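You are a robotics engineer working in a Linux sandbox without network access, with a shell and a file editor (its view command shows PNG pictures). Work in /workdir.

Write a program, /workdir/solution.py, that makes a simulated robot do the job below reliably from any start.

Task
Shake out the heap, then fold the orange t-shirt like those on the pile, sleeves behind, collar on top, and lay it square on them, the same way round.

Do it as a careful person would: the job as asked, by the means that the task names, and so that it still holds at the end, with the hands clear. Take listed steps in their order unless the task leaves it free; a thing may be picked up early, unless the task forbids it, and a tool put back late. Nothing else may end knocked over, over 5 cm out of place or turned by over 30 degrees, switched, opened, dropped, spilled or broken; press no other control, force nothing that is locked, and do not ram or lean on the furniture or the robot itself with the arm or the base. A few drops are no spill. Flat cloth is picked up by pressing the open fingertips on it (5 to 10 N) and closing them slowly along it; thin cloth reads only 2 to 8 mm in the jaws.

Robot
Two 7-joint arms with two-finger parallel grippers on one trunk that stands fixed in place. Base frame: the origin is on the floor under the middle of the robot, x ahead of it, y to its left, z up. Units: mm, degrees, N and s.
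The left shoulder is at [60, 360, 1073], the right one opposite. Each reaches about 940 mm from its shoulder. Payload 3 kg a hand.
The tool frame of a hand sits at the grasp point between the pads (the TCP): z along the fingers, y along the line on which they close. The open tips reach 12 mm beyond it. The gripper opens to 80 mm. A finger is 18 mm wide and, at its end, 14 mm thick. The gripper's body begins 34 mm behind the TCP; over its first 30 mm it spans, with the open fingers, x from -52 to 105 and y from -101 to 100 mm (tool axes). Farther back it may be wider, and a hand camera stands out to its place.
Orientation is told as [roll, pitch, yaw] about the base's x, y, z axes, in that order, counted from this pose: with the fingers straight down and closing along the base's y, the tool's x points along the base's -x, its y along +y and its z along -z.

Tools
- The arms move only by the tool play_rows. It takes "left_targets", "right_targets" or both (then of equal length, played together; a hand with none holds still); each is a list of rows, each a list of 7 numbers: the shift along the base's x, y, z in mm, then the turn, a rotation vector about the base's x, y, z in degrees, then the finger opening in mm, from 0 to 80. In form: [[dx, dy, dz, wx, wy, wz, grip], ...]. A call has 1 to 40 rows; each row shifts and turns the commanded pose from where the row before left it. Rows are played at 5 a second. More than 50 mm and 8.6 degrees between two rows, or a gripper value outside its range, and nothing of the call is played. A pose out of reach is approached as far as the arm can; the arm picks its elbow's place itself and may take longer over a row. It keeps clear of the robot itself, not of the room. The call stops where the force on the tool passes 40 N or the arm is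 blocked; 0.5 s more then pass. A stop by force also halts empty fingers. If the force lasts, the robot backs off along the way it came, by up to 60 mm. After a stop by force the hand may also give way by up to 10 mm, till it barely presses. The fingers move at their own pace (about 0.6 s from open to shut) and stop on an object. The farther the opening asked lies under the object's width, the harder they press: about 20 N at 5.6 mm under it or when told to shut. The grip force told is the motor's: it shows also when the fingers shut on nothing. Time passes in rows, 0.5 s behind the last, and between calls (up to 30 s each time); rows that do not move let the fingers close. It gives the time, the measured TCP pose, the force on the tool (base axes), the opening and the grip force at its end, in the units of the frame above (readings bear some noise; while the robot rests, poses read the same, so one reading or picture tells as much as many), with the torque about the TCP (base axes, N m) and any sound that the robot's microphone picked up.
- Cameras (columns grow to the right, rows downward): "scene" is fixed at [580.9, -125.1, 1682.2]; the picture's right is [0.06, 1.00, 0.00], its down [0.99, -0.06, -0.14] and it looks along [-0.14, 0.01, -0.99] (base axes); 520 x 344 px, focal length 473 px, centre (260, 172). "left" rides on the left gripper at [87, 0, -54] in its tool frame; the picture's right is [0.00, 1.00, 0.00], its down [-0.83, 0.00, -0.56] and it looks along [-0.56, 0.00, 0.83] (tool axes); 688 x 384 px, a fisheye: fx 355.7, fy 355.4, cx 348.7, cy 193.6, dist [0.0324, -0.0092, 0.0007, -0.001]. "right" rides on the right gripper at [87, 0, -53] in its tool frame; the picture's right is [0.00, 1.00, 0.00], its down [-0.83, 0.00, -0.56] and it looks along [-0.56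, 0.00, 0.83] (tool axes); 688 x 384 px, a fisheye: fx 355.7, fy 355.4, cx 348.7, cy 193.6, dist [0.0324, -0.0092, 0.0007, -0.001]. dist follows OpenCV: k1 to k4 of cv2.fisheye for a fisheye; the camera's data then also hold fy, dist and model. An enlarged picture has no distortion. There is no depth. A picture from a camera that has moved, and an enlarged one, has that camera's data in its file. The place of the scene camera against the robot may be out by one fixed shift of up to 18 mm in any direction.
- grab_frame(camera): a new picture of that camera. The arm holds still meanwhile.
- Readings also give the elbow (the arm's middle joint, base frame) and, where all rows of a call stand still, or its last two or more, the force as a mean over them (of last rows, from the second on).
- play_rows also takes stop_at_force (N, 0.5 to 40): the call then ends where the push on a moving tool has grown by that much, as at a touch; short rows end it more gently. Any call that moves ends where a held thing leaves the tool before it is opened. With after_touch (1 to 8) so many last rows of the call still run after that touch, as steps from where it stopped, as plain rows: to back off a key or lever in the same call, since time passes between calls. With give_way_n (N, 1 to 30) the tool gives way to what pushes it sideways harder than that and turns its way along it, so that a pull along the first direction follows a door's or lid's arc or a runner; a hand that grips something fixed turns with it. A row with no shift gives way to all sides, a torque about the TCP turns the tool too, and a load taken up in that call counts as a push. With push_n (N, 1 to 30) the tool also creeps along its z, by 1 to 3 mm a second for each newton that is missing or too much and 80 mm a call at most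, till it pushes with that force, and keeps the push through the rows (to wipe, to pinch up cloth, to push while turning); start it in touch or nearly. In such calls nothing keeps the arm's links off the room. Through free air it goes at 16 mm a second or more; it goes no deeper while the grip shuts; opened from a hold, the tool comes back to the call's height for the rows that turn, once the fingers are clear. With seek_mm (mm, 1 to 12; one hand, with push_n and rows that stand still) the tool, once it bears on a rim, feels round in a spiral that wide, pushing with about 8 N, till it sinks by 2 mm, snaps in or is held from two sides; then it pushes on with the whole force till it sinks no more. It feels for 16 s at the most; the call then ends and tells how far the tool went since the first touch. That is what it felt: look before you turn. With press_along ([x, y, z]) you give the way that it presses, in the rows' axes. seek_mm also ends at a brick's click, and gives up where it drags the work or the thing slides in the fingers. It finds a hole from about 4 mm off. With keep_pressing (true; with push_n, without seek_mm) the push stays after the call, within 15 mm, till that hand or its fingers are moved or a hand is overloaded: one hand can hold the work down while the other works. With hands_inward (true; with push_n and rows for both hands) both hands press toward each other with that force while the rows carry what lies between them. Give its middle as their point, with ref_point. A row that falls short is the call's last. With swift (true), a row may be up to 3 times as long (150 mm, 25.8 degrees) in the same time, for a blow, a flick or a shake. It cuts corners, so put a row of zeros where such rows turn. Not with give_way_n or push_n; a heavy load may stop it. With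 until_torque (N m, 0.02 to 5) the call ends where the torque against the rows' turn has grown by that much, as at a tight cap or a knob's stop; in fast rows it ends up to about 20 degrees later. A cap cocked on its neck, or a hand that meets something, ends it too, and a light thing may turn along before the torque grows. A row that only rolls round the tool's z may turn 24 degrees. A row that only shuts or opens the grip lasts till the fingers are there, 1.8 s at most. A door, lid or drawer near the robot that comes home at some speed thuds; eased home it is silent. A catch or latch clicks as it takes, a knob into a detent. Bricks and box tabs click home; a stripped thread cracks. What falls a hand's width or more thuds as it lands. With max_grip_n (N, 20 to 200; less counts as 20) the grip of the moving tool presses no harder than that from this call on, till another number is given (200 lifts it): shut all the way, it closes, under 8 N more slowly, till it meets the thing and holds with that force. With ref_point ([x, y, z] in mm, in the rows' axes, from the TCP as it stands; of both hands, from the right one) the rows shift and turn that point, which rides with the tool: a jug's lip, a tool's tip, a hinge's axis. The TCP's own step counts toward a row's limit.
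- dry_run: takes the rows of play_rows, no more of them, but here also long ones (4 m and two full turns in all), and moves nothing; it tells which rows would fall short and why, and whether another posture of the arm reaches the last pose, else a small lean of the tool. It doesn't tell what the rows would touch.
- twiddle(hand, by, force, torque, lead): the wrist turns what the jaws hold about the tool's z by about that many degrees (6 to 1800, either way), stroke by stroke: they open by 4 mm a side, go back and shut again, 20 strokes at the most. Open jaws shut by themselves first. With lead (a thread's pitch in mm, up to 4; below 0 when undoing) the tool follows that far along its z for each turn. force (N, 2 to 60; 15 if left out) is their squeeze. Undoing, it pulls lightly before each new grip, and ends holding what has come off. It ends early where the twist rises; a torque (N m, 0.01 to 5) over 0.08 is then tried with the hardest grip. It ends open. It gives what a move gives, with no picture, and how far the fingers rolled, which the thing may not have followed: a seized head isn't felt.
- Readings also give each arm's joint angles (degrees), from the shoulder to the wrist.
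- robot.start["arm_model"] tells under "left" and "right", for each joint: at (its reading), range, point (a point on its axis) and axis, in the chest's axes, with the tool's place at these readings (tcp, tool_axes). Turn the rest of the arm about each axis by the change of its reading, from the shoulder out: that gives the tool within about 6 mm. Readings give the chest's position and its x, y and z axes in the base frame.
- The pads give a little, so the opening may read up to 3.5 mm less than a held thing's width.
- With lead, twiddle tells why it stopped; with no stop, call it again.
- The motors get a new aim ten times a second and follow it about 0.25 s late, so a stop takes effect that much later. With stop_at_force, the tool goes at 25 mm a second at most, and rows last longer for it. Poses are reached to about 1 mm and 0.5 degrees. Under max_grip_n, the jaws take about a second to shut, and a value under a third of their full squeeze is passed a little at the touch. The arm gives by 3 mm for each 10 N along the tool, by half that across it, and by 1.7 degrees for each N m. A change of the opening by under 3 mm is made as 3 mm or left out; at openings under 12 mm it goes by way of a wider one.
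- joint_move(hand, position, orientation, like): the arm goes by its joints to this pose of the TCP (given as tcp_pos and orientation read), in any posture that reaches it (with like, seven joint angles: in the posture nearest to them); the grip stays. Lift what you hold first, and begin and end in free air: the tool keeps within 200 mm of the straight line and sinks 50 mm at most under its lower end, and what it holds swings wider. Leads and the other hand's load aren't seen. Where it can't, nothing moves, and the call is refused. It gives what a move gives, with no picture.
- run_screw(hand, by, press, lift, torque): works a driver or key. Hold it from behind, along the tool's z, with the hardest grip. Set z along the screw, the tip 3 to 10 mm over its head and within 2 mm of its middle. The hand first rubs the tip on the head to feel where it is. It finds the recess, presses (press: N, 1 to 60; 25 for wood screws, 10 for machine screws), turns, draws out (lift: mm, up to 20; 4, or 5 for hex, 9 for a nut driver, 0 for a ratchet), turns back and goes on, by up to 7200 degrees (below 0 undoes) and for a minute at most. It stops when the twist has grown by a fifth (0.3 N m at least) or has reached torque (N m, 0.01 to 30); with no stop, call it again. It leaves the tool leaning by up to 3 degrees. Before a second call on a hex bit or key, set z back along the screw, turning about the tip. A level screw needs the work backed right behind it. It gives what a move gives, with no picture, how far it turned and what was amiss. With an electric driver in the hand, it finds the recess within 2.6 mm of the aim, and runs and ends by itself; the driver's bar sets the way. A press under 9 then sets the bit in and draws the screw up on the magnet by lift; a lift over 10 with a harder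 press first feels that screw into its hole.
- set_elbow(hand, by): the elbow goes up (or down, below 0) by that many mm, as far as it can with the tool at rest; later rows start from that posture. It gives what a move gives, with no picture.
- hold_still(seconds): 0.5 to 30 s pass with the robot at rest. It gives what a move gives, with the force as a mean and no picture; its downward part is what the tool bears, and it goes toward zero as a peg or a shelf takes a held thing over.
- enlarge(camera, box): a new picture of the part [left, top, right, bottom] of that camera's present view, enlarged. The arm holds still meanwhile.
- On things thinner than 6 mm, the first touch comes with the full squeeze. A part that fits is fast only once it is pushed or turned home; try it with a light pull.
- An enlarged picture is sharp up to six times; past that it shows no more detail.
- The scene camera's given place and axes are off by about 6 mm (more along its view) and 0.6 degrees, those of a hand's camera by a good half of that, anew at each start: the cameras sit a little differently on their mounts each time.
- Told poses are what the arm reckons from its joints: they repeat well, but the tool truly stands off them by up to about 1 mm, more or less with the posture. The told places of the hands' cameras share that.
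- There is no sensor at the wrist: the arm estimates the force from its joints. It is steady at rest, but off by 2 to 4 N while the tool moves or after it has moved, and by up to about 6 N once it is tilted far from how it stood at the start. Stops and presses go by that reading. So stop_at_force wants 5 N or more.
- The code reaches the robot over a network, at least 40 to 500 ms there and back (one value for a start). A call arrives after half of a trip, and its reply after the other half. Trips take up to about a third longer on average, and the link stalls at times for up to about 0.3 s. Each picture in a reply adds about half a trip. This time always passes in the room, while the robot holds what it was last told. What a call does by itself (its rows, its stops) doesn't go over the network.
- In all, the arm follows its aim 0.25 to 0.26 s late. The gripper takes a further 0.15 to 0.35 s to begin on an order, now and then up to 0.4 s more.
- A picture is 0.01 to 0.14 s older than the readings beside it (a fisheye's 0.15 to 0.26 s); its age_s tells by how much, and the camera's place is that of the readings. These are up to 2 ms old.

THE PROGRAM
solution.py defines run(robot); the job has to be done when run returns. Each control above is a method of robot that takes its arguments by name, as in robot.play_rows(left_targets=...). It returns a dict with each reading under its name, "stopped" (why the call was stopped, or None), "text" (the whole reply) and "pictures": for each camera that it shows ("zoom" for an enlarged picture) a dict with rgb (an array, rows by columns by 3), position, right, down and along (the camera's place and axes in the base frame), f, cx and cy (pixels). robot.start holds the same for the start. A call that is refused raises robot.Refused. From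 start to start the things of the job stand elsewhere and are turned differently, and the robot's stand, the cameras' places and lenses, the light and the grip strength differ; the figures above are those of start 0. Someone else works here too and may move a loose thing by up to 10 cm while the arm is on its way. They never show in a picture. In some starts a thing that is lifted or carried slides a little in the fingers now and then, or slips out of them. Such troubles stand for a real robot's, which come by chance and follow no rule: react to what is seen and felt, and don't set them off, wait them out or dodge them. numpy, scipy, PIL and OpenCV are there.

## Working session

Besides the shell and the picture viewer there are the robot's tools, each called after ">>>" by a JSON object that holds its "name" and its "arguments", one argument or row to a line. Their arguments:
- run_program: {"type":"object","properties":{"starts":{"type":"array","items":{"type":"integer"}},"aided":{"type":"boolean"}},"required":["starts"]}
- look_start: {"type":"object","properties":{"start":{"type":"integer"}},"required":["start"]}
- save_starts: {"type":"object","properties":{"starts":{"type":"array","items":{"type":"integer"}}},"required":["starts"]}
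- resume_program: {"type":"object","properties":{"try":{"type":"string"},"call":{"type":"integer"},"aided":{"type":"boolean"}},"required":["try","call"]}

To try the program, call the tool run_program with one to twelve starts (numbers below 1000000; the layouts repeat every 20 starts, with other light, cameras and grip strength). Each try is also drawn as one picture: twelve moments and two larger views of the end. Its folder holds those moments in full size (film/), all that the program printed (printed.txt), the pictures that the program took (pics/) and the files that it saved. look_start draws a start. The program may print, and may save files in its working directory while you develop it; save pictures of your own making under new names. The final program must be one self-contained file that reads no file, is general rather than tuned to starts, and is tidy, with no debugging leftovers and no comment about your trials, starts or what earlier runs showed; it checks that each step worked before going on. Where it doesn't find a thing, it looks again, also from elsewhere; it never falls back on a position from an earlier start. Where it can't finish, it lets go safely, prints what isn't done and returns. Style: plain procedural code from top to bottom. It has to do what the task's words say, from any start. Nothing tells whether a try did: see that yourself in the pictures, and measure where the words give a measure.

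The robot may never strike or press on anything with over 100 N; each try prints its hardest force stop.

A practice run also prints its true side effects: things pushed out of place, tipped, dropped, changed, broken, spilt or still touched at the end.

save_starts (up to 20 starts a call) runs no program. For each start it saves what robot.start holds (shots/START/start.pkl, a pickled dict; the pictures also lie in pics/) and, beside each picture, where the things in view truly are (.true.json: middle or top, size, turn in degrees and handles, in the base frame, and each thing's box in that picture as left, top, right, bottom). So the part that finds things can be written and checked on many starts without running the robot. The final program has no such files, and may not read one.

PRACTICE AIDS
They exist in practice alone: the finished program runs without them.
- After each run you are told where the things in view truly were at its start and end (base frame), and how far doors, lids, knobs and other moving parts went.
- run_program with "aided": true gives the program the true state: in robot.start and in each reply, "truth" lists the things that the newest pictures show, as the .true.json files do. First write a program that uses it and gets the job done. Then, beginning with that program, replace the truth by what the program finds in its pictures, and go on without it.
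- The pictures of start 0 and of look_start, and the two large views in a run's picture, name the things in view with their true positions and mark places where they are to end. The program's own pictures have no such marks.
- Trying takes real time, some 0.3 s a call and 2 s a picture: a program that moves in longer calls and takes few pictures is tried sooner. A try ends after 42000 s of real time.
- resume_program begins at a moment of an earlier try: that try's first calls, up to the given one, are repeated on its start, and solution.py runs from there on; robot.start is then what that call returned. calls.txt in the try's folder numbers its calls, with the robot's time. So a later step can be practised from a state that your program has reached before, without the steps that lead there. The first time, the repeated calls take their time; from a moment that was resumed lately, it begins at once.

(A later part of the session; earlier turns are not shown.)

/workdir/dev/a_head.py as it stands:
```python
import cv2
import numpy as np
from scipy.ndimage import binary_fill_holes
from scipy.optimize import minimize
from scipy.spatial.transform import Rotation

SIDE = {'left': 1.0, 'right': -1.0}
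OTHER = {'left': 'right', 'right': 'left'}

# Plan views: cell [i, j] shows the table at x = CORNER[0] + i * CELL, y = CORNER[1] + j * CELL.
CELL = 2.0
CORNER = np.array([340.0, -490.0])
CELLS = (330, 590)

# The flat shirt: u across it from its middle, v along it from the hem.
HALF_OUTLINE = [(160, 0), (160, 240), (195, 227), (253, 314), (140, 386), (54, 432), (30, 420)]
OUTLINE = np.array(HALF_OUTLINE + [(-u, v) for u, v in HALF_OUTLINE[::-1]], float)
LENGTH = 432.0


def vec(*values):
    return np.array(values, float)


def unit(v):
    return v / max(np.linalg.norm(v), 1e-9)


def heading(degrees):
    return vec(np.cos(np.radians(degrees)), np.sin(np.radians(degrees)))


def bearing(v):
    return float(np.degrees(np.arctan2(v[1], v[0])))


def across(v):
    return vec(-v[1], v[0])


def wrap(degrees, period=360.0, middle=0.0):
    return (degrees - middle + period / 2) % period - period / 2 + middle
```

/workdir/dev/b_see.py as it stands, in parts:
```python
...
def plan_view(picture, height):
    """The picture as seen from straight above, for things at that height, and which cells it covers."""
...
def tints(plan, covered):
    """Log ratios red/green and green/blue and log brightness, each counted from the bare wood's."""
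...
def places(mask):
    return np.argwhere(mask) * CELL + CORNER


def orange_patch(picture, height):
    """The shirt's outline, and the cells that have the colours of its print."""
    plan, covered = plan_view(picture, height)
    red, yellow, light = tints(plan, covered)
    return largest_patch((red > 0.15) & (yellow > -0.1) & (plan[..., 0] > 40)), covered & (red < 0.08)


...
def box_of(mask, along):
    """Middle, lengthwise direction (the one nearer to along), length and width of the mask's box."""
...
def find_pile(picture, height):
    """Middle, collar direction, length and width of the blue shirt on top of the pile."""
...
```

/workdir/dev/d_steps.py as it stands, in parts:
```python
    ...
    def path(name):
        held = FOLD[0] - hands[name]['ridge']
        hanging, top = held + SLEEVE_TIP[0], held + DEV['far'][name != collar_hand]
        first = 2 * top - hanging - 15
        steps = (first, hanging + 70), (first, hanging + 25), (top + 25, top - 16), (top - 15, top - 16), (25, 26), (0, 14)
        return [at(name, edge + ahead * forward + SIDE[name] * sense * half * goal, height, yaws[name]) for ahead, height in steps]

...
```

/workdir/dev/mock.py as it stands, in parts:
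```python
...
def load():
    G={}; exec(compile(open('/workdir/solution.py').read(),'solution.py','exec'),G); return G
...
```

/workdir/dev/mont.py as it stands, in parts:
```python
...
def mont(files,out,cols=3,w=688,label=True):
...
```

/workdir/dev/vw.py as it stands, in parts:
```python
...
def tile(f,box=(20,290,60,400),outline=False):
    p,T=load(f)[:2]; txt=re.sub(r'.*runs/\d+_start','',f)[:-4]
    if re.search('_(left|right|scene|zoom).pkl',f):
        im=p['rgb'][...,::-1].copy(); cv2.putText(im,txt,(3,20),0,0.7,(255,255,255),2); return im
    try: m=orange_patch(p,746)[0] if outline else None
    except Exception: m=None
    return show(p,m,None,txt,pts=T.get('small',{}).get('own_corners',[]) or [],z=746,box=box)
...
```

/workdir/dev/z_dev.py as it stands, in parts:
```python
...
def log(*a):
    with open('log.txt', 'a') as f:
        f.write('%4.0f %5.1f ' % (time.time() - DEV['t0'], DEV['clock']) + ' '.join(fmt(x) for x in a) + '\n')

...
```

View /tmp/m.png

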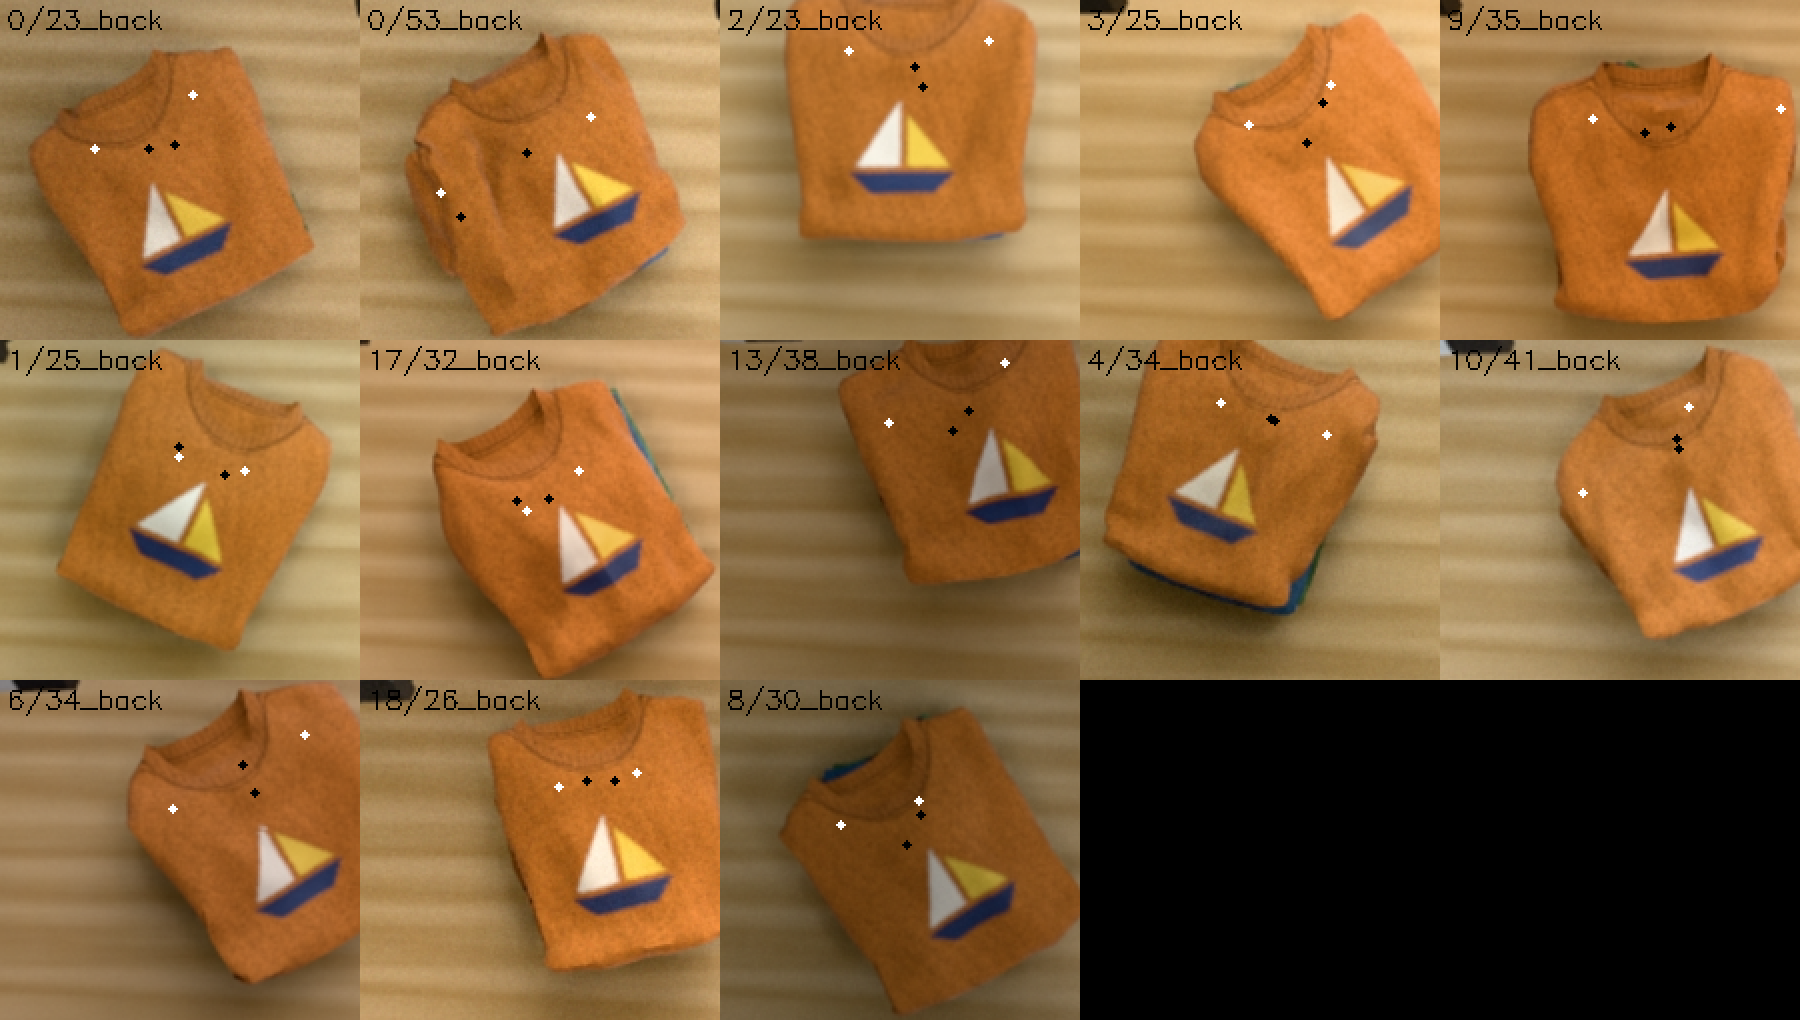

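```bash
cd /workdir; A=""; for k in 0 2 3 9 1 17 13 4 10 6 18 8; do A="$A 015_start$k/2*_slant 015_start$k/3*_slant"; done; set -f; python3 dev/vw.py 3 640 $A
```

```text
(no output)
```

View /tmp/m.png

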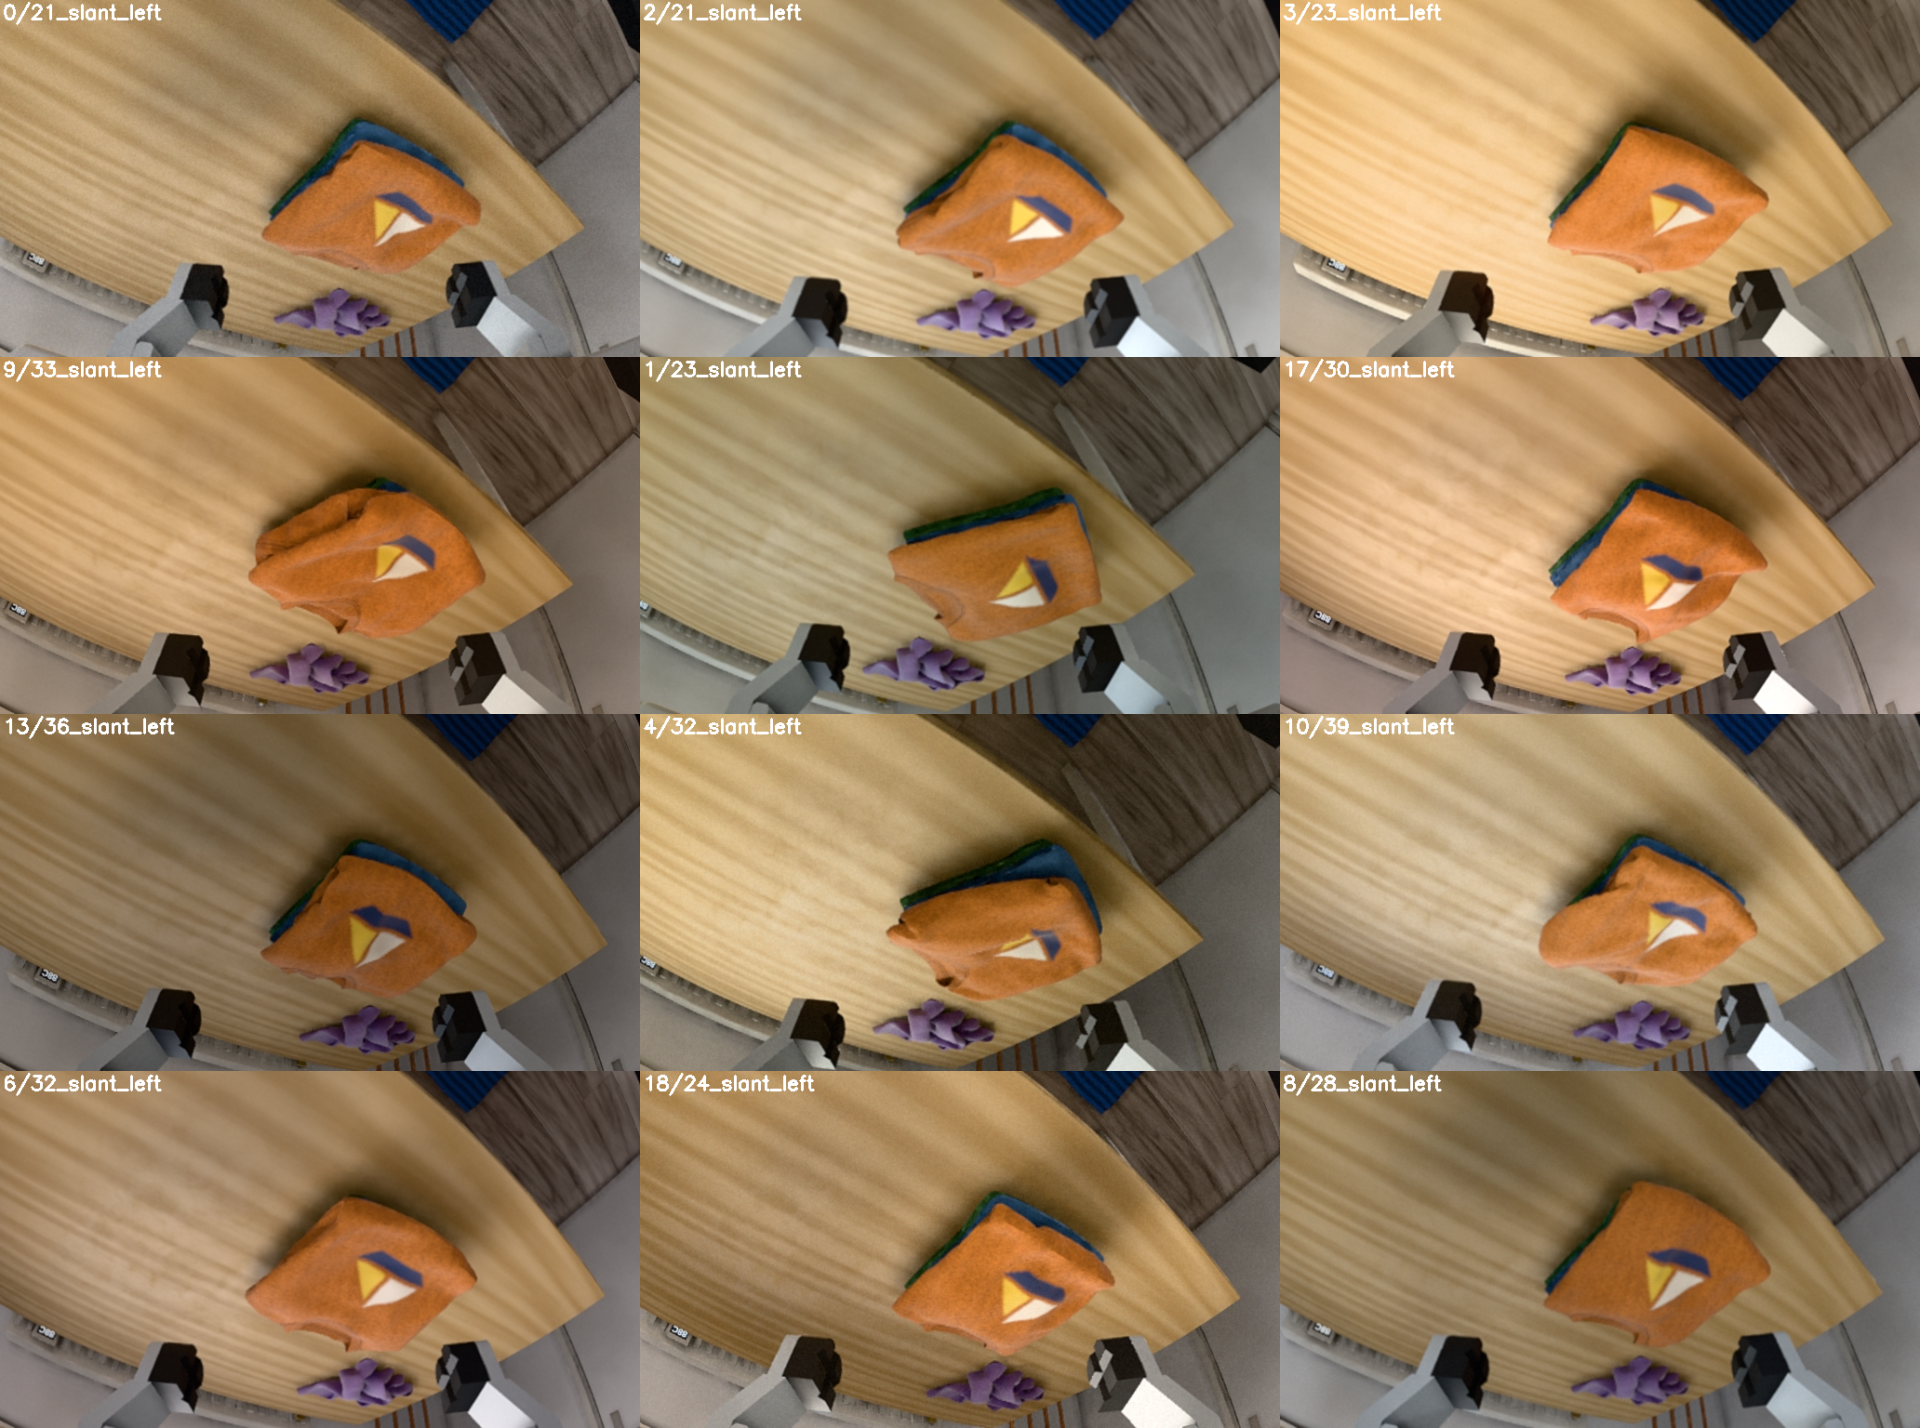

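```bash
cd /workdir; A=""; for k in 0 1 18 8 17 3; do A="$A 015_start$k/[12]*_hang3"; done; set -f; python3 dev/vw.py 4 480 $A
```

```text
(no output)
```

View /tmp/m.png

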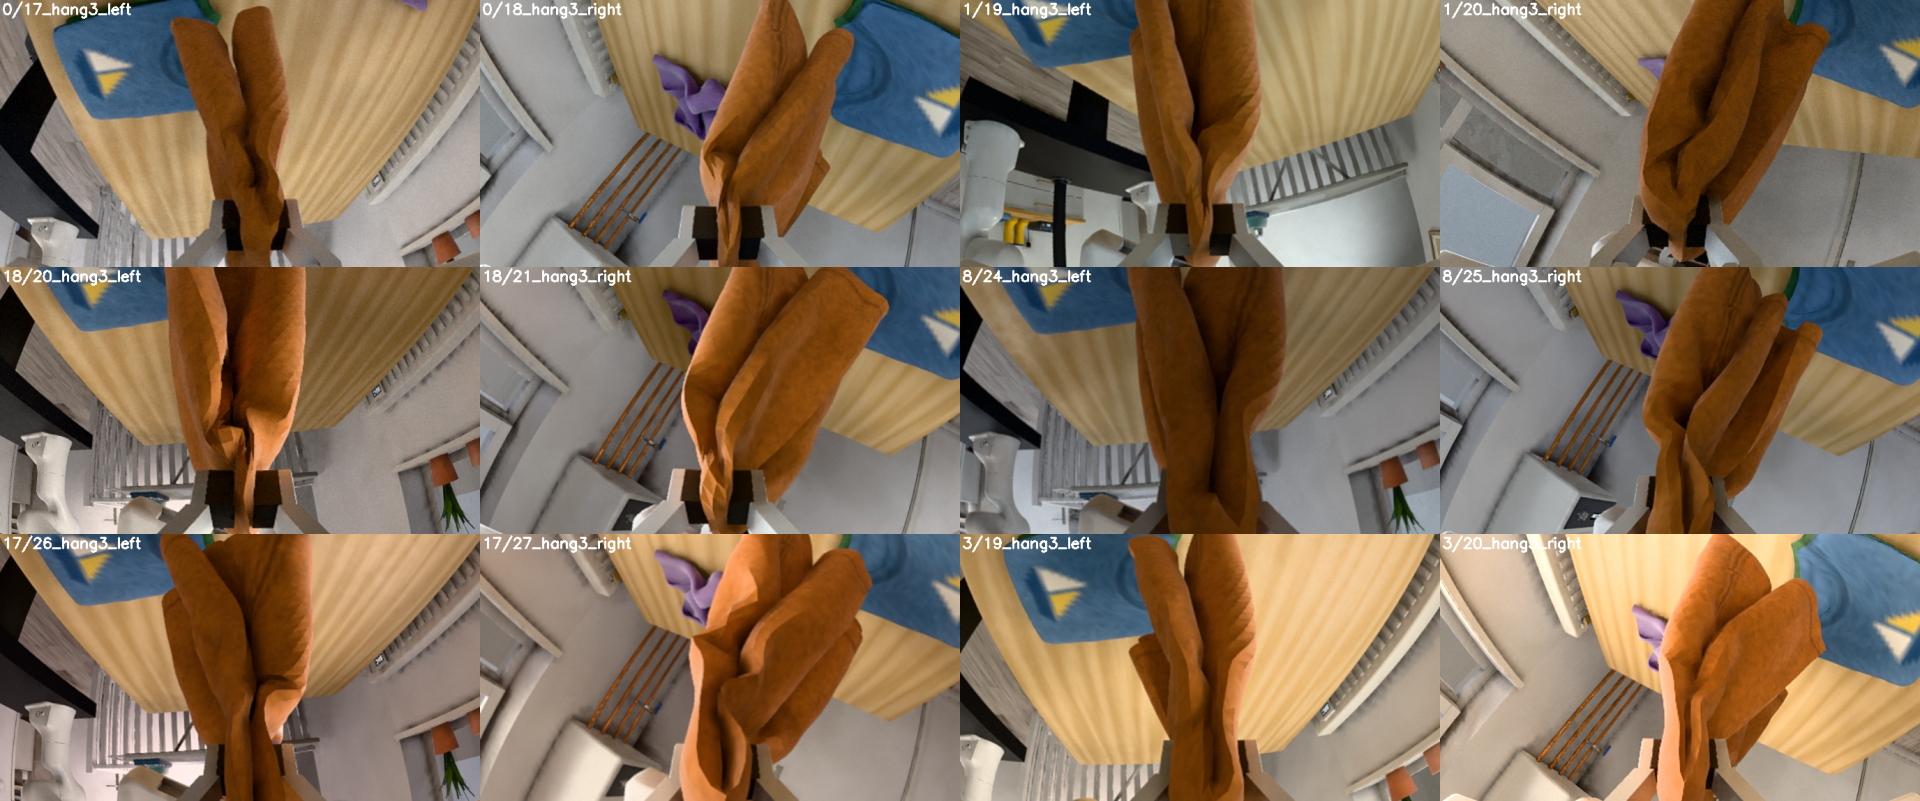

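```bash
cd /workdir; python3 - <<'E'
import sys,glob; sys.path.insert(0,'dev')
from vw import *
T=[]
for k in [0,2,3,9,1,17,13,4,10,6,18,8]:
    fs=sorted(glob.glob(f'runs/015_start{k}/*.pkl'))
    for i,f in enumerate(fs):
        if f.endswith('_strip.pkl'):
            prev=[g for g in fs[:i] if g.endswith('_spread.pkl')][-1]
            T+= [tile('/workdir/'+prev,(10,280,60,380)),tile('/workdir/'+f,(10,280,60,380))]
mont(T,'/tmp/m.png',6,320); print(len(T))
E
for k in 0 2 3 9 1 17 13 4 10 6 18 8; do echo -n "$k: "; grep -E "^ *[0-9]+ +[0-9.]+ (line|STAGE (side|sides|heap|relay|pile)$)" runs/015_start$k/log.txt | cut -c11- | awk '/STAGE sides/{printf "[%s | %s] SIDES ", p2, p1} /STAGE (side|heap|relay|pile)$/{printf "%s ", $NF} /line/{p2=p1; p1=$(NF-1)" "$NF}'; echo; done
```

```text
26
0: heap side [1 [0.510,0.640,0.470,-0.010,0.660] | -1 [0.950,1.5,1.2,-0.280,1.1]] SIDES pile heap side side [1 [0.310,0.840,0.790,0.030,0.550] | -1 [1.1,1.5,0.630,-0.460,1.7]] SIDES pile 
2: heap side [1 [0.360,0.610,0.210,-0.180,0.400] | -1 [1.0,2.4,0.600,-0.090,0.250]] SIDES pile heap 
3: heap side [1 [0.640,0.660,0.340,0.150,0.940] | -1 [1.0,1.4,1.2,-0.130,1.2]] SIDES pile 
9: heap side side heap side [1 [1.1,2.3,0.440,-0.010,0.760] | -1 [0.520,0.930,0.300,0.290,0.520]] SIDES pile 
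1: heap side [1 [0.350,0.560,0.190,0.050,0.300] | -1 [1.1,1.3,0.420,-0.640,1.9]] SIDES pile heap 
17: heap side [1 [0.280,0.620,0.190,0.010,0.160] | -1 [1.1,1.6,0.630,-0.870,1.4]] SIDES pile 
13: heap side heap side [1 [1.3,2.2,1.2,0.430,0.680] | -1 [0.690,0.710,0.470,0.650,0.080]] SIDES pile 
4: heap heap side [1 [1.1,1.3,0.500,-0.490,1.9] | -1 [0.300,0.580,0.230,0.110,0.190]] SIDES pile 
10: heap side side heap side side [1 [1.1,1.4,0.450,-0.430,2.0] | -1 [0.320,0.790,0.340,0.240,0.050]] SIDES pile 
6: heap side side side [1 [0.350,0.980,0.220,-0.090,0.260] | -1 [0.920,1.4,0.520,-0.740,1.3]] SIDES pile 
18: heap side [1 [0.750,0.590,0.230,0.220,0.730] | -1 [1.2,1.3,2.4,0.070,1.5]] SIDES pile heap side 
8: heap side side [1 [0.970,2.1,0.300,-0.130,0.310] | -1 [0.230,0.560,0.220,-0.110,0.130]] SIDES pile 
```

View /tmp/m.png

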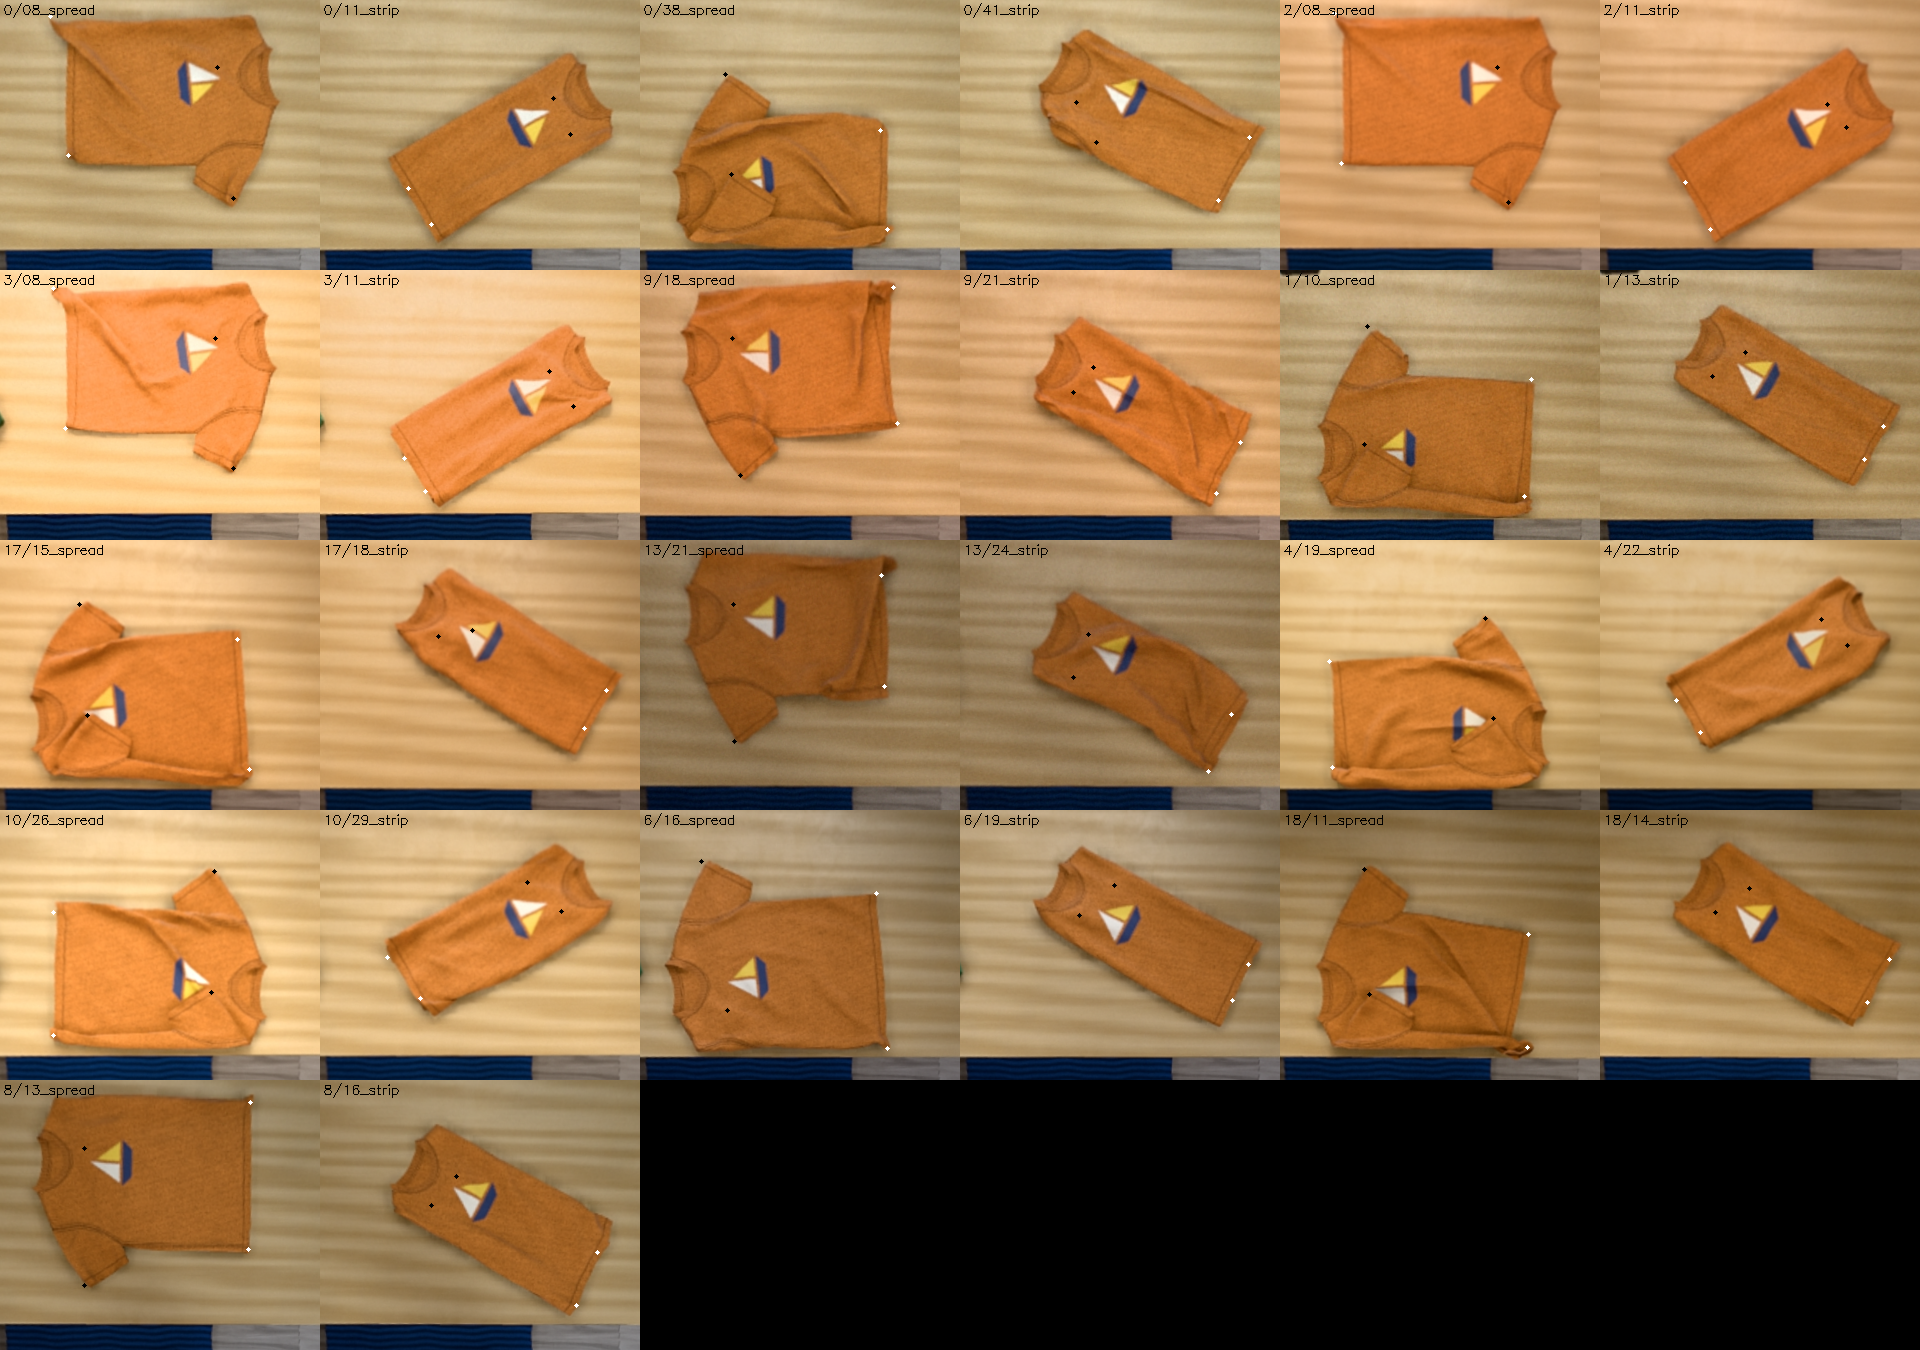

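```bash
cd /workdir; for k in 3 0 2 1 18; do echo "== $k"; awk '/STAGE off/{f=1} /variant/{f=0} f' runs/015_start$k/log.txt | grep -v ' pic ' | grep -E "PINCH|STOP|pinch_once" | cut -c6-125 | sed 's/ J .*//' | head -12; done; echo; for k in 0 2 3 9 1 17 13 4 10 6 18 8; do echo -n "$k: "; grep slide_pile runs/015_start$k/log.txt | grep -o "F \[[^]]*\]" | tr '\n' ' ' | sed 's/F //g' | cut -c1-110; echo; done; set -f; python3 dev/vw.py 3 500 '015_start3/*_pinch_left' '015_start3/*_back' >/dev/null
```

```text
== 3
204.0     glide<pinch_once<pinch L [573,284,929] miss 1 gap 60.1 F [3,0,2]
205.3     glide<pinch_once<pinch L [573,285,828] miss 1 gap 60.1 F [2,1,0]
208.5     pinch_once<pinch<take_off_pile L [573,286,814] miss 15 gap 0.0 F [2,1,2]
209.4     pinch_once<pinch<take_off_pile L [573,286,831] miss 1 gap 0.0 F [1,0,2]
209.4 PINCH off 35.0 60.0 7 [l,0.0] 4.1s
211.5     glide<pinch_once<pinch L [574,288,829] miss 1 gap 79.5 F [1,0,3]
215.5     pinch_once<pinch<take_off_pile L [575,289,802] miss 27 gap 0.0 F [-1,0,7]
216.4     pinch_once<pinch<take_off_pile L [574,290,818] miss 3 gap 0.0 F [0,0,1]
216.4 PINCH off 39.0 80.0 9 [l,0.0] 4.9s
218.5     glide<pinch_once<pinch L [574,297,829] miss 1 gap 79.9 F [1,0,2]
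222.4     pinch_once<pinch<take_off_pile L [574,298,803] miss 26 gap 1.3 F [3,-2,5]
224.1     pinch_once<pinch<take_off_pile L [574,298,819] miss 2 gap 0.0 F [3,-2,-1]
== 0
200.2     glide<pinch_once<pinch L [534,384,929] miss 0 gap 59.8 F [-2,1,0]
201.7     glide<pinch_once<pinch L [535,383,829] miss 1 gap 59.8 F [-1,0,0]
205.1     pinch_once<pinch<take_off_pile L [534,384,805] miss 24 gap 0.0 F [-2,0,2]
206.3     pinch_once<pinch<take_off_pile L [534,384,822] miss 2 gap 0.0 F [-1,1,0]
206.3 PINCH off 35.0 60.0 7 [l,0.0] 4.6s
209.3     glide<pinch_once<pinch L [536,387,829] miss 0 gap 79.9 F [-2,1,0]
213.5     pinch_once<pinch<take_off_pile L [537,388,802] miss 27 gap 4.0 F [-2,0,9]
215.2     pinch_once<pinch<take_off_pile L [536,389,816] miss 4 gap 1.8 F [-2,0,-1]
215.2 PINCH off 39.0 80.0 9 [l,1.8] 5.9s
== 2
202.8     glide<pinch_once<pinch L [568,384,929] miss 0 gap 59.8 F [-1,1,0]
204.2     glide<pinch_once<pinch L [567,383,829] miss 0 gap 59.8 F [-1,-2,1]
209.5     pinch_once<pinch<take_off_pile L [568,384,802] miss 27 gap 2.1 F [0,-1,8]
210.7     pinch_once<pinch<take_off_pile L [567,384,818] miss 3 gap 2.1 F [-3,2,1]
210.7 PINCH off 35.0 60.0 7 [l,2.1] 6.5s
== 1
221.6     glide<pinch_once<pinch L [644,366,930] miss 1 gap 60.1 F [-1,-1,1]
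223.0     glide<pinch_once<pinch L [644,367,830] miss 1 gap 60.1 F [-1,1,1]
228.6     pinch_once<pinch<take_off_pile L [644,368,799] miss 31 gap 0.0 F [-1,-2,7]
229.8     pinch_once<pinch<take_off_pile L [644,368,814] miss 2 gap 0.0 F [-1,0,0]
229.8 PINCH off 35.0 60.0 7 [l,0.0] 6.8s
232.5     glide<pinch_once<pinch L [643,371,830] miss 1 gap 80.0 F [-1,0,1]
237.7     pinch_once<pinch<take_off_pile L [643,371,799] miss 31 gap 2.3 F [-2,-3,8]
238.9     pinch_once<pinch<take_off_pile L [642,372,813] miss 4 gap 2.3 F [-1,0,0]
238.9 PINCH off 39.0 80.0 9 [l,2.3] 6.4s
== 18
254.7     glide<pinch_once<pinch L [545,313,929] miss 0 gap 59.8 F [0,-1,0]
256.3     glide<pinch_once<pinch L [544,313,829] miss 1 gap 59.8 F [1,-1,0]
259.8     pinch_once<pinch<take_off_pile L [545,313,812] miss 17 gap 0.0 F [0,-1,0]
261.2     pinch_once<pinch<take_off_pile L [544,314,829] miss 1 gap 0.0 F [1,-2,0]
261.2 PINCH off 35.0 60.0 7 [l,0.0] 4.9s
264.6     glide<pinch_once<pinch L [547,316,828] miss 1 gap 79.6 F [1,1,1]
269.0     pinch_once<pinch<take_off_pile L [548,316,802] miss 27 gap 2.4 F [-1,-2,8]
270.4     pinch_once<pinch<take_off_pile L [547,317,815] miss 5 gap 2.0 F [1,0,0]
270.4 PINCH off 39.0 80.0 9 [l,2.0] 5.8s

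0: [-1,2,1] [-1,0,1] [-1,1,1] [-2,-1,-1] [-1,0,1] [-2,0,1] [0,-4,6] [0,-1,1] [-1,0,0] [-1,0,0] [-1,0,0] [-1,2,0] 

2: [0,-1,1] [-1,0,2] [-1,3,1] [0,0,-1] [-1,1,2] [-2,0,0] [-1,-3,2] [0,0,-2] 

3: [1,0,2] [1,-1,3] [-2,0,2] [2,0,1] [1,-1,1] [0,-1,0] [-1,-4,8] [-1,-1,0] 

9: [-2,3,0] [-1,0,0] [-2,3,-1] [-1,2,-1] [-1,1,1] [0,0,1] [-1,0,0] [1,2,-2] 

1: [-1,0,3] [-1,-1,2] [0,0,3] [1,0,0] [0,-1,2] [-3,-1,1] [-1,-2,2] [-1,0,0] 

17: [2,0,0] [2,-1,-2] [2,1,0] [3,2,0] [2,-1,0] [1,0,-1] [3,-2,4] [1,0,-2] 

13: [2,0,2] [1,0,-1] [1,0,-2] [1,0,1] [3,0,-2] [2,-2,0] [1,-3,4] [3,2,-1] 

4: [-1,0,1] [-2,0,-1] [-1,0,-1] [0,0,-1] [-1,-1,-2] [-1,-1,-2] [-4,-3,1] [-1,0,-3] 

10: [0,0,1] [1,1,1] [-1,4,3] [-2,0,-1] [-1,1,1] [-2,0,0] [-2,-3,3] [1,-1,1] 

6: [1,-1,1] [-1,-1,1] [-1,-2,2] [-1,-2,1] [-2,-3,1] [-1,0,2] [-2,-4,6] [-2,-2,0] 

18: [1,-1,0] [0,0,0] [0,1,1] [-1,0,0] [0,-1,1] [-1,-1,2] [0,-2,4] [-1,0,1] 

8: [-1,0,0] [0,0,0] [1,2,0] [1,0,0] [0,-3,2] [-2,-2,2] [-2,-5,6] [-1,-2,0] 
```

View /tmp/m.png

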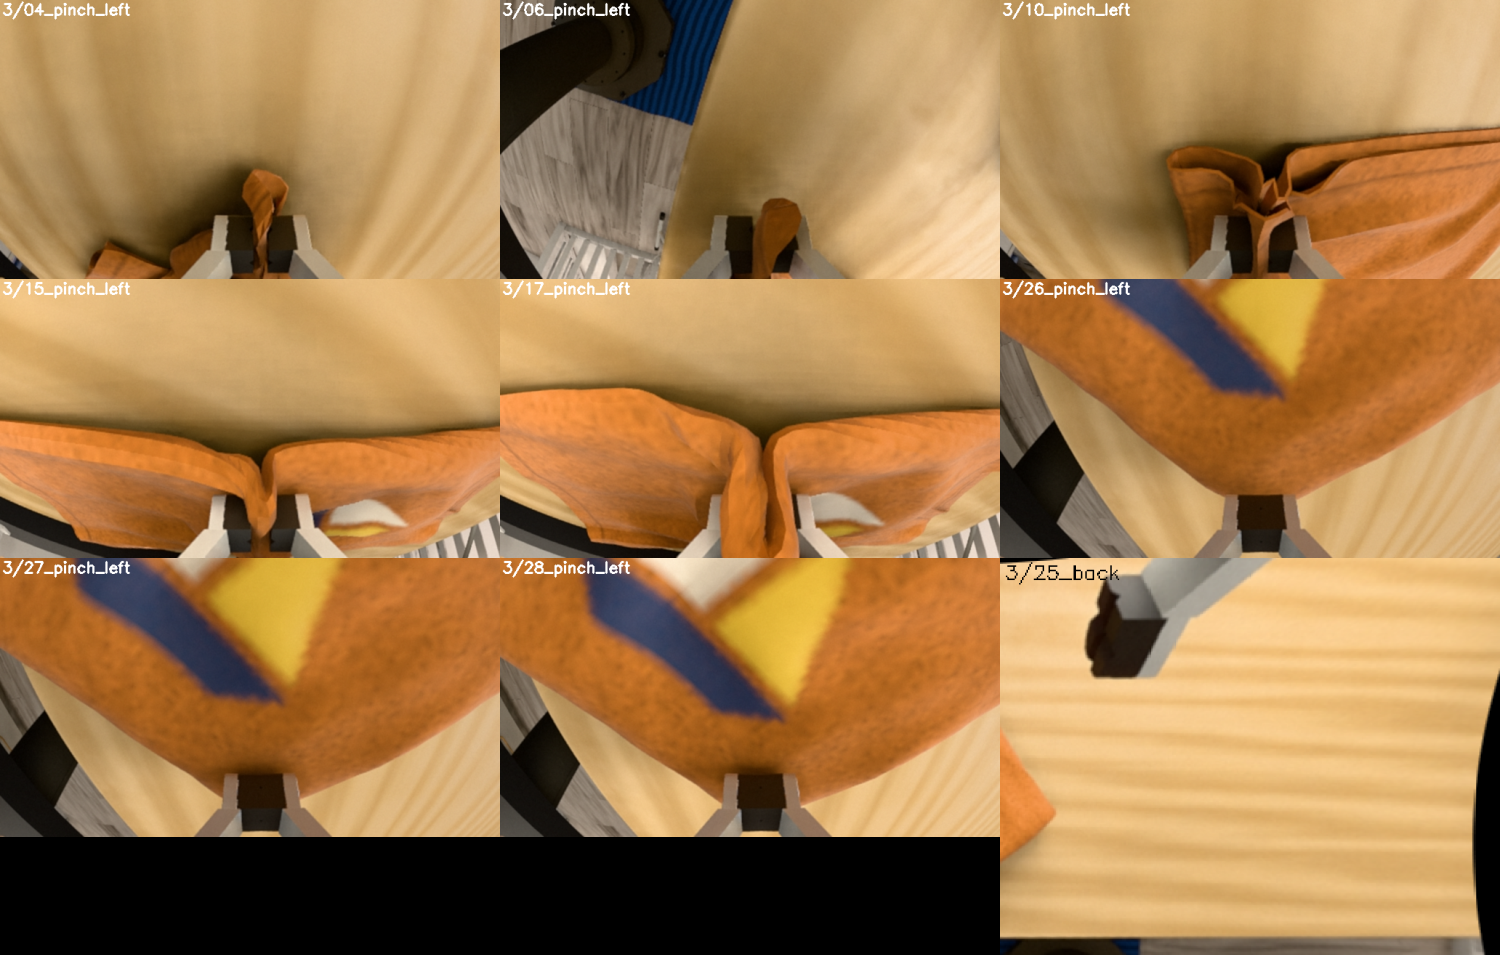

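```bash
cd /workdir; for k in 0 2 3 9 1 17 13 4 10 6 18 8; do echo -n "$k: "; grep -E " pic [0-9]+ spread|STAGE (side|sides|heap|pile)$| lie |print cells| rope " runs/015_start$k/log.txt | awk '/ pic /{printf "(%s) ", $(NF-1)} /STAGE/{printf "%s ", toupper($NF)} / lie /{printf "m%s ", $5} /print cells/{printf "p%s ", $NF} / rope /{printf "r%s ", $NF}'; echo; done; python3 -c "
import json;print(json.dumps(json.load(open('shots/0/pics/000_scene.true.json')))[:1500])"
```

```text
0: (0.200) m1.0 HEAP r471 (0.690) m0.039 SIDE p728 (0.820) m0.058 p800 SIDES PILE (0.210) m3.8 HEAP r403 r444 (0.550) m0.101 SIDE p0 (0.870) m0.042 p0 SIDE p0 (0.760) m0.041 p404 SIDES PILE 
2: (0.200) m4.0 HEAP r466 (0.690) m0.057 SIDE p706 (0.850) m0.035 p840 SIDES PILE (0.190) m4.2 HEAP r391 r430 (0.380) m0.817 
3: (0.200) m4.3 HEAP r469 (0.650) m0.055 SIDE p730 (0.840) m0.076 p853 SIDES PILE 
9: (0.180) m4.3 HEAP r456 (0.540) m0.137 SIDE p0 (0.580) m0.136 p0 SIDE p0 (0.620) m0.061 p0 HEAP r473 (0.690) m0.080 SIDE p710 (0.850) m0.055 p756 SIDES PILE 
1: (0.180) m1.0 HEAP r401 r450 (0.670) m0.073 SIDE p0 (0.810) m0.041 p486 SIDES PILE (0.220) m1.0 HEAP r234 r433 (0.610) m0.090 
17: (0.180) m4.5 HEAP r399 r416 r397 r470 (0.580) m0.052 SIDE p0 (0.830) m0.032 p747 SIDES PILE 
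13: (0.210) m3.7 HEAP r416 r444 (0.540) m0.113 SIDE p0 (0.390) m0.816 HEAP r366 r367 r445 (0.670) m0.111 SIDE p705 (0.780) m0.076 p770 SIDES PILE 
4: (0.180) m4.7 HEAP r402 r416 r454 (0.740) m0.041 HEAP r444 r457 (0.650) m0.123 SIDE p0 (0.760) m0.043 p462 SIDES PILE 
10: (0.180) m4.7 HEAP r399 r442 (0.560) m0.169 SIDE p0 (0.590) m0.166 p142 SIDE p142 (0.570) m0.228 p0 HEAP r442 r440 (0.550) m0.127 SIDE p0 (0.830) m0.058 p0 SIDE p0 (0.820) m0.042 p629 SIDES PILE 
6: (0.180) m4.7 HEAP r400 r463 (0.630) m0.087 SIDE p0 (0.690) m0.153 p408 SIDE p408 (0.840) m0.050 p589 SIDE p589 (0.880) m0.042 p717 SIDES PILE 
18: (0.180) m4.6 HEAP r414 r476 (0.610) m0.069 SIDE p0 (0.750) m0.099 p691 SIDES PILE (0.190) m4.3 HEAP r380 r492 (0.650) m0.057 SIDE p0 (0.670) m0.131 p623 
8: (0.180) m4.6 HEAP r436 r486 (0.690) m0.071 SIDE p0 (0.810) m0.066 p688 SIDE p688 (0.880) m0.028 p745 SIDES PILE 
{"time_s": 0.0, "things": [{"name": "small t-shirt", "centre": [612.0, -149.0, 772.0], "corners": [[713.0, -200.0, 744.0], [564.0, -32.0, 748.0], [514.0, -105.0, 742.0], [683.0, -249.0, 744.0]], "top_z": 851.0, "own_corners": [[691.0, -145.0, 741.0], [619.0, -154.0, 741.0], [563.0, -51.0, 741.0], [667.0, -226.0, 741.0]], "lies_open": 0.2, "neck": [528.0, -127.0, 745.0], "box": [200, 199, 310, 306]}, {"name": "folded t-shirt", "centre": [594.0, 464.0, 771.0], "size": [189.0, 229.0, 21.0], "yaw": -66.0, "tilt": 0, "foot_top_z": [761.0, 782.0]}, {"name": "folded t-shirt", "centre": [606.0, 460.0, 750.0], "size": [189.0, 229.0, 21.0], "yaw": -69.0, "tilt": 0, "foot_top_z": [738.0, 762.0]}]}
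```

```bash
cd /workdir; cat > /tmp/q.py <<'E'
import sys,glob; sys.path.insert(0,'/workdir/dev')
from vw import *
def rough(p,z,collar_end):
    mask,pale=orange_patch(p,z); plan,cov=plan_view(p,z); red,yel,light=tints(plan,cov)
    g=np.log(plan[...,0]+6)
    inner=cv2.erode(mask.astype(np.uint8),np.ones((11,11),np.uint8))>0
    pr=places(inner&pale); c=pr.mean(0); mid,al,L,W=box_of(mask,(c-places(mask).mean(0))*collar_end)
    hull=cv2.fillConvexPoly(np.zeros(CELLS,np.uint8),cv2.convexHull(np.argwhere(inner&pale)[:,::-1].copy()),1)
    inner&=~(cv2.dilate(hull,np.ones((9,9),np.uint8))>0)
    P=np.dstack(np.indices(CELLS))*CELL+CORNER
    inner&=((P-mid)@al<L/2-65)
    w=inner.astype(np.float32)
    b=lambda s:cv2.GaussianBlur(g*w,(0,0),s)/(cv2.GaussianBlur(w,(0,0),s)+1e-6)
    d=(b(1.5)-b(8))[inner]
    return L,W,mask.sum()*4/L/W,d.std()*100,np.percentile(-d,99)*100
for k in [0,2,3,9,1,17,13,4,10,6,18,8]:
    for f,g in zip(sorted(glob.glob(f'/workdir/runs/015_start{k}/*_strip.pkl')),sorted(glob.glob(f'/workdir/runs/015_start{k}/*_placed.pkl'))):
        p,T=load(f); q,U=load(g)
        piles=[np.round(find_pile(load(h)[0],776)[2:]) for h in sorted(glob.glob(f'/workdir/runs/015_start{k}/*_pile.pkl'))[:2]]
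        print(k,'strip L %.0f W %.0f fill %.3f sd %.1f p99 %.1f'%rough(p,750,1),T['small']['top_z'],'| packet L %.0f W %.0f fill %.3f sd %.1f p99 %.1f'%rough(q,800,-1),U['small']['top_z'],*piles)
E
python3 /tmp/q.py
```

```text
0 strip L 428 W 195 fill 0.964 sd 1.7 p99 5.3 763.0 | packet L 223 W 207 fill 0.904 sd 2.1 p99 5.9 817.0 [210. 175.] [210. 174.]
0 strip L 428 W 218 fill 0.943 sd 3.2 p99 11.9 776.0 | packet L 228 W 231 fill 0.867 sd 4.4 p99 13.9 822.0 [210. 175.] [210. 174.]
2 strip L 430 W 205 fill 0.976 sd 1.5 p99 4.7 766.0 | packet L 229 W 221 fill 0.918 sd 1.9 p99 5.8 823.0 [213. 178.] [214. 177.]
3 strip L 418 W 186 fill 0.971 sd 1.9 p99 6.3 764.0 | packet L 226 W 206 fill 0.917 sd 2.1 p99 6.4 815.0 [211. 176.] [212. 175.]
9 strip L 422 W 201 fill 0.941 sd 3.1 p99 8.4 771.0 | packet L 232 W 235 fill 0.882 sd 2.6 p99 7.4 819.0 [214. 179.] [214. 178.]
1 strip L 425 W 190 fill 0.964 sd 1.8 p99 5.3 762.0 | packet L 230 W 192 fill 0.934 sd 1.9 p99 4.4 821.0 [211. 176.] [211. 175.]
17 strip L 426 W 192 fill 0.959 sd 2.3 p99 6.4 770.0 | packet L 233 W 192 fill 0.920 sd 3.6 p99 9.3 826.0 [210. 176.] [211. 175.]
13 strip L 421 W 196 fill 0.923 sd 2.9 p99 8.3 775.0 | packet L 222 W 210 fill 0.899 sd 2.3 p99 5.9 829.0 [213. 178.] [214. 178.]
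4 strip L 421 W 191 fill 0.925 sd 4.0 p99 11.1 769.0 | packet L 228 W 213 fill 0.892 sd 3.2 p99 8.7 819.0 [213. 178.] [213. 176.]
10 strip L 424 W 189 fill 0.939 sd 3.4 p99 10.0 773.0 | packet L 223 W 221 fill 0.867 sd 2.8 p99 7.3 821.0 [212. 177.] [213. 176.]
6 strip L 430 W 192 fill 0.947 sd 2.4 p99 8.1 775.0 | packet L 237 W 220 fill 0.891 sd 2.5 p99 7.0 819.0 [212. 177.] [212. 177.]
18 strip L 425 W 198 fill 0.949 sd 2.1 p99 7.4 762.0 | packet L 233 W 198 fill 0.925 sd 2.5 p99 6.5 822.0 [216. 180.] [216. 179.]
8 strip L 430 W 205 fill 0.961 sd 2.2 p99 7.6 762.0 | packet L 234 W 203 fill 0.938 sd 1.7 p99 5.2 820.0 [216. 180.] [216. 179.]
```

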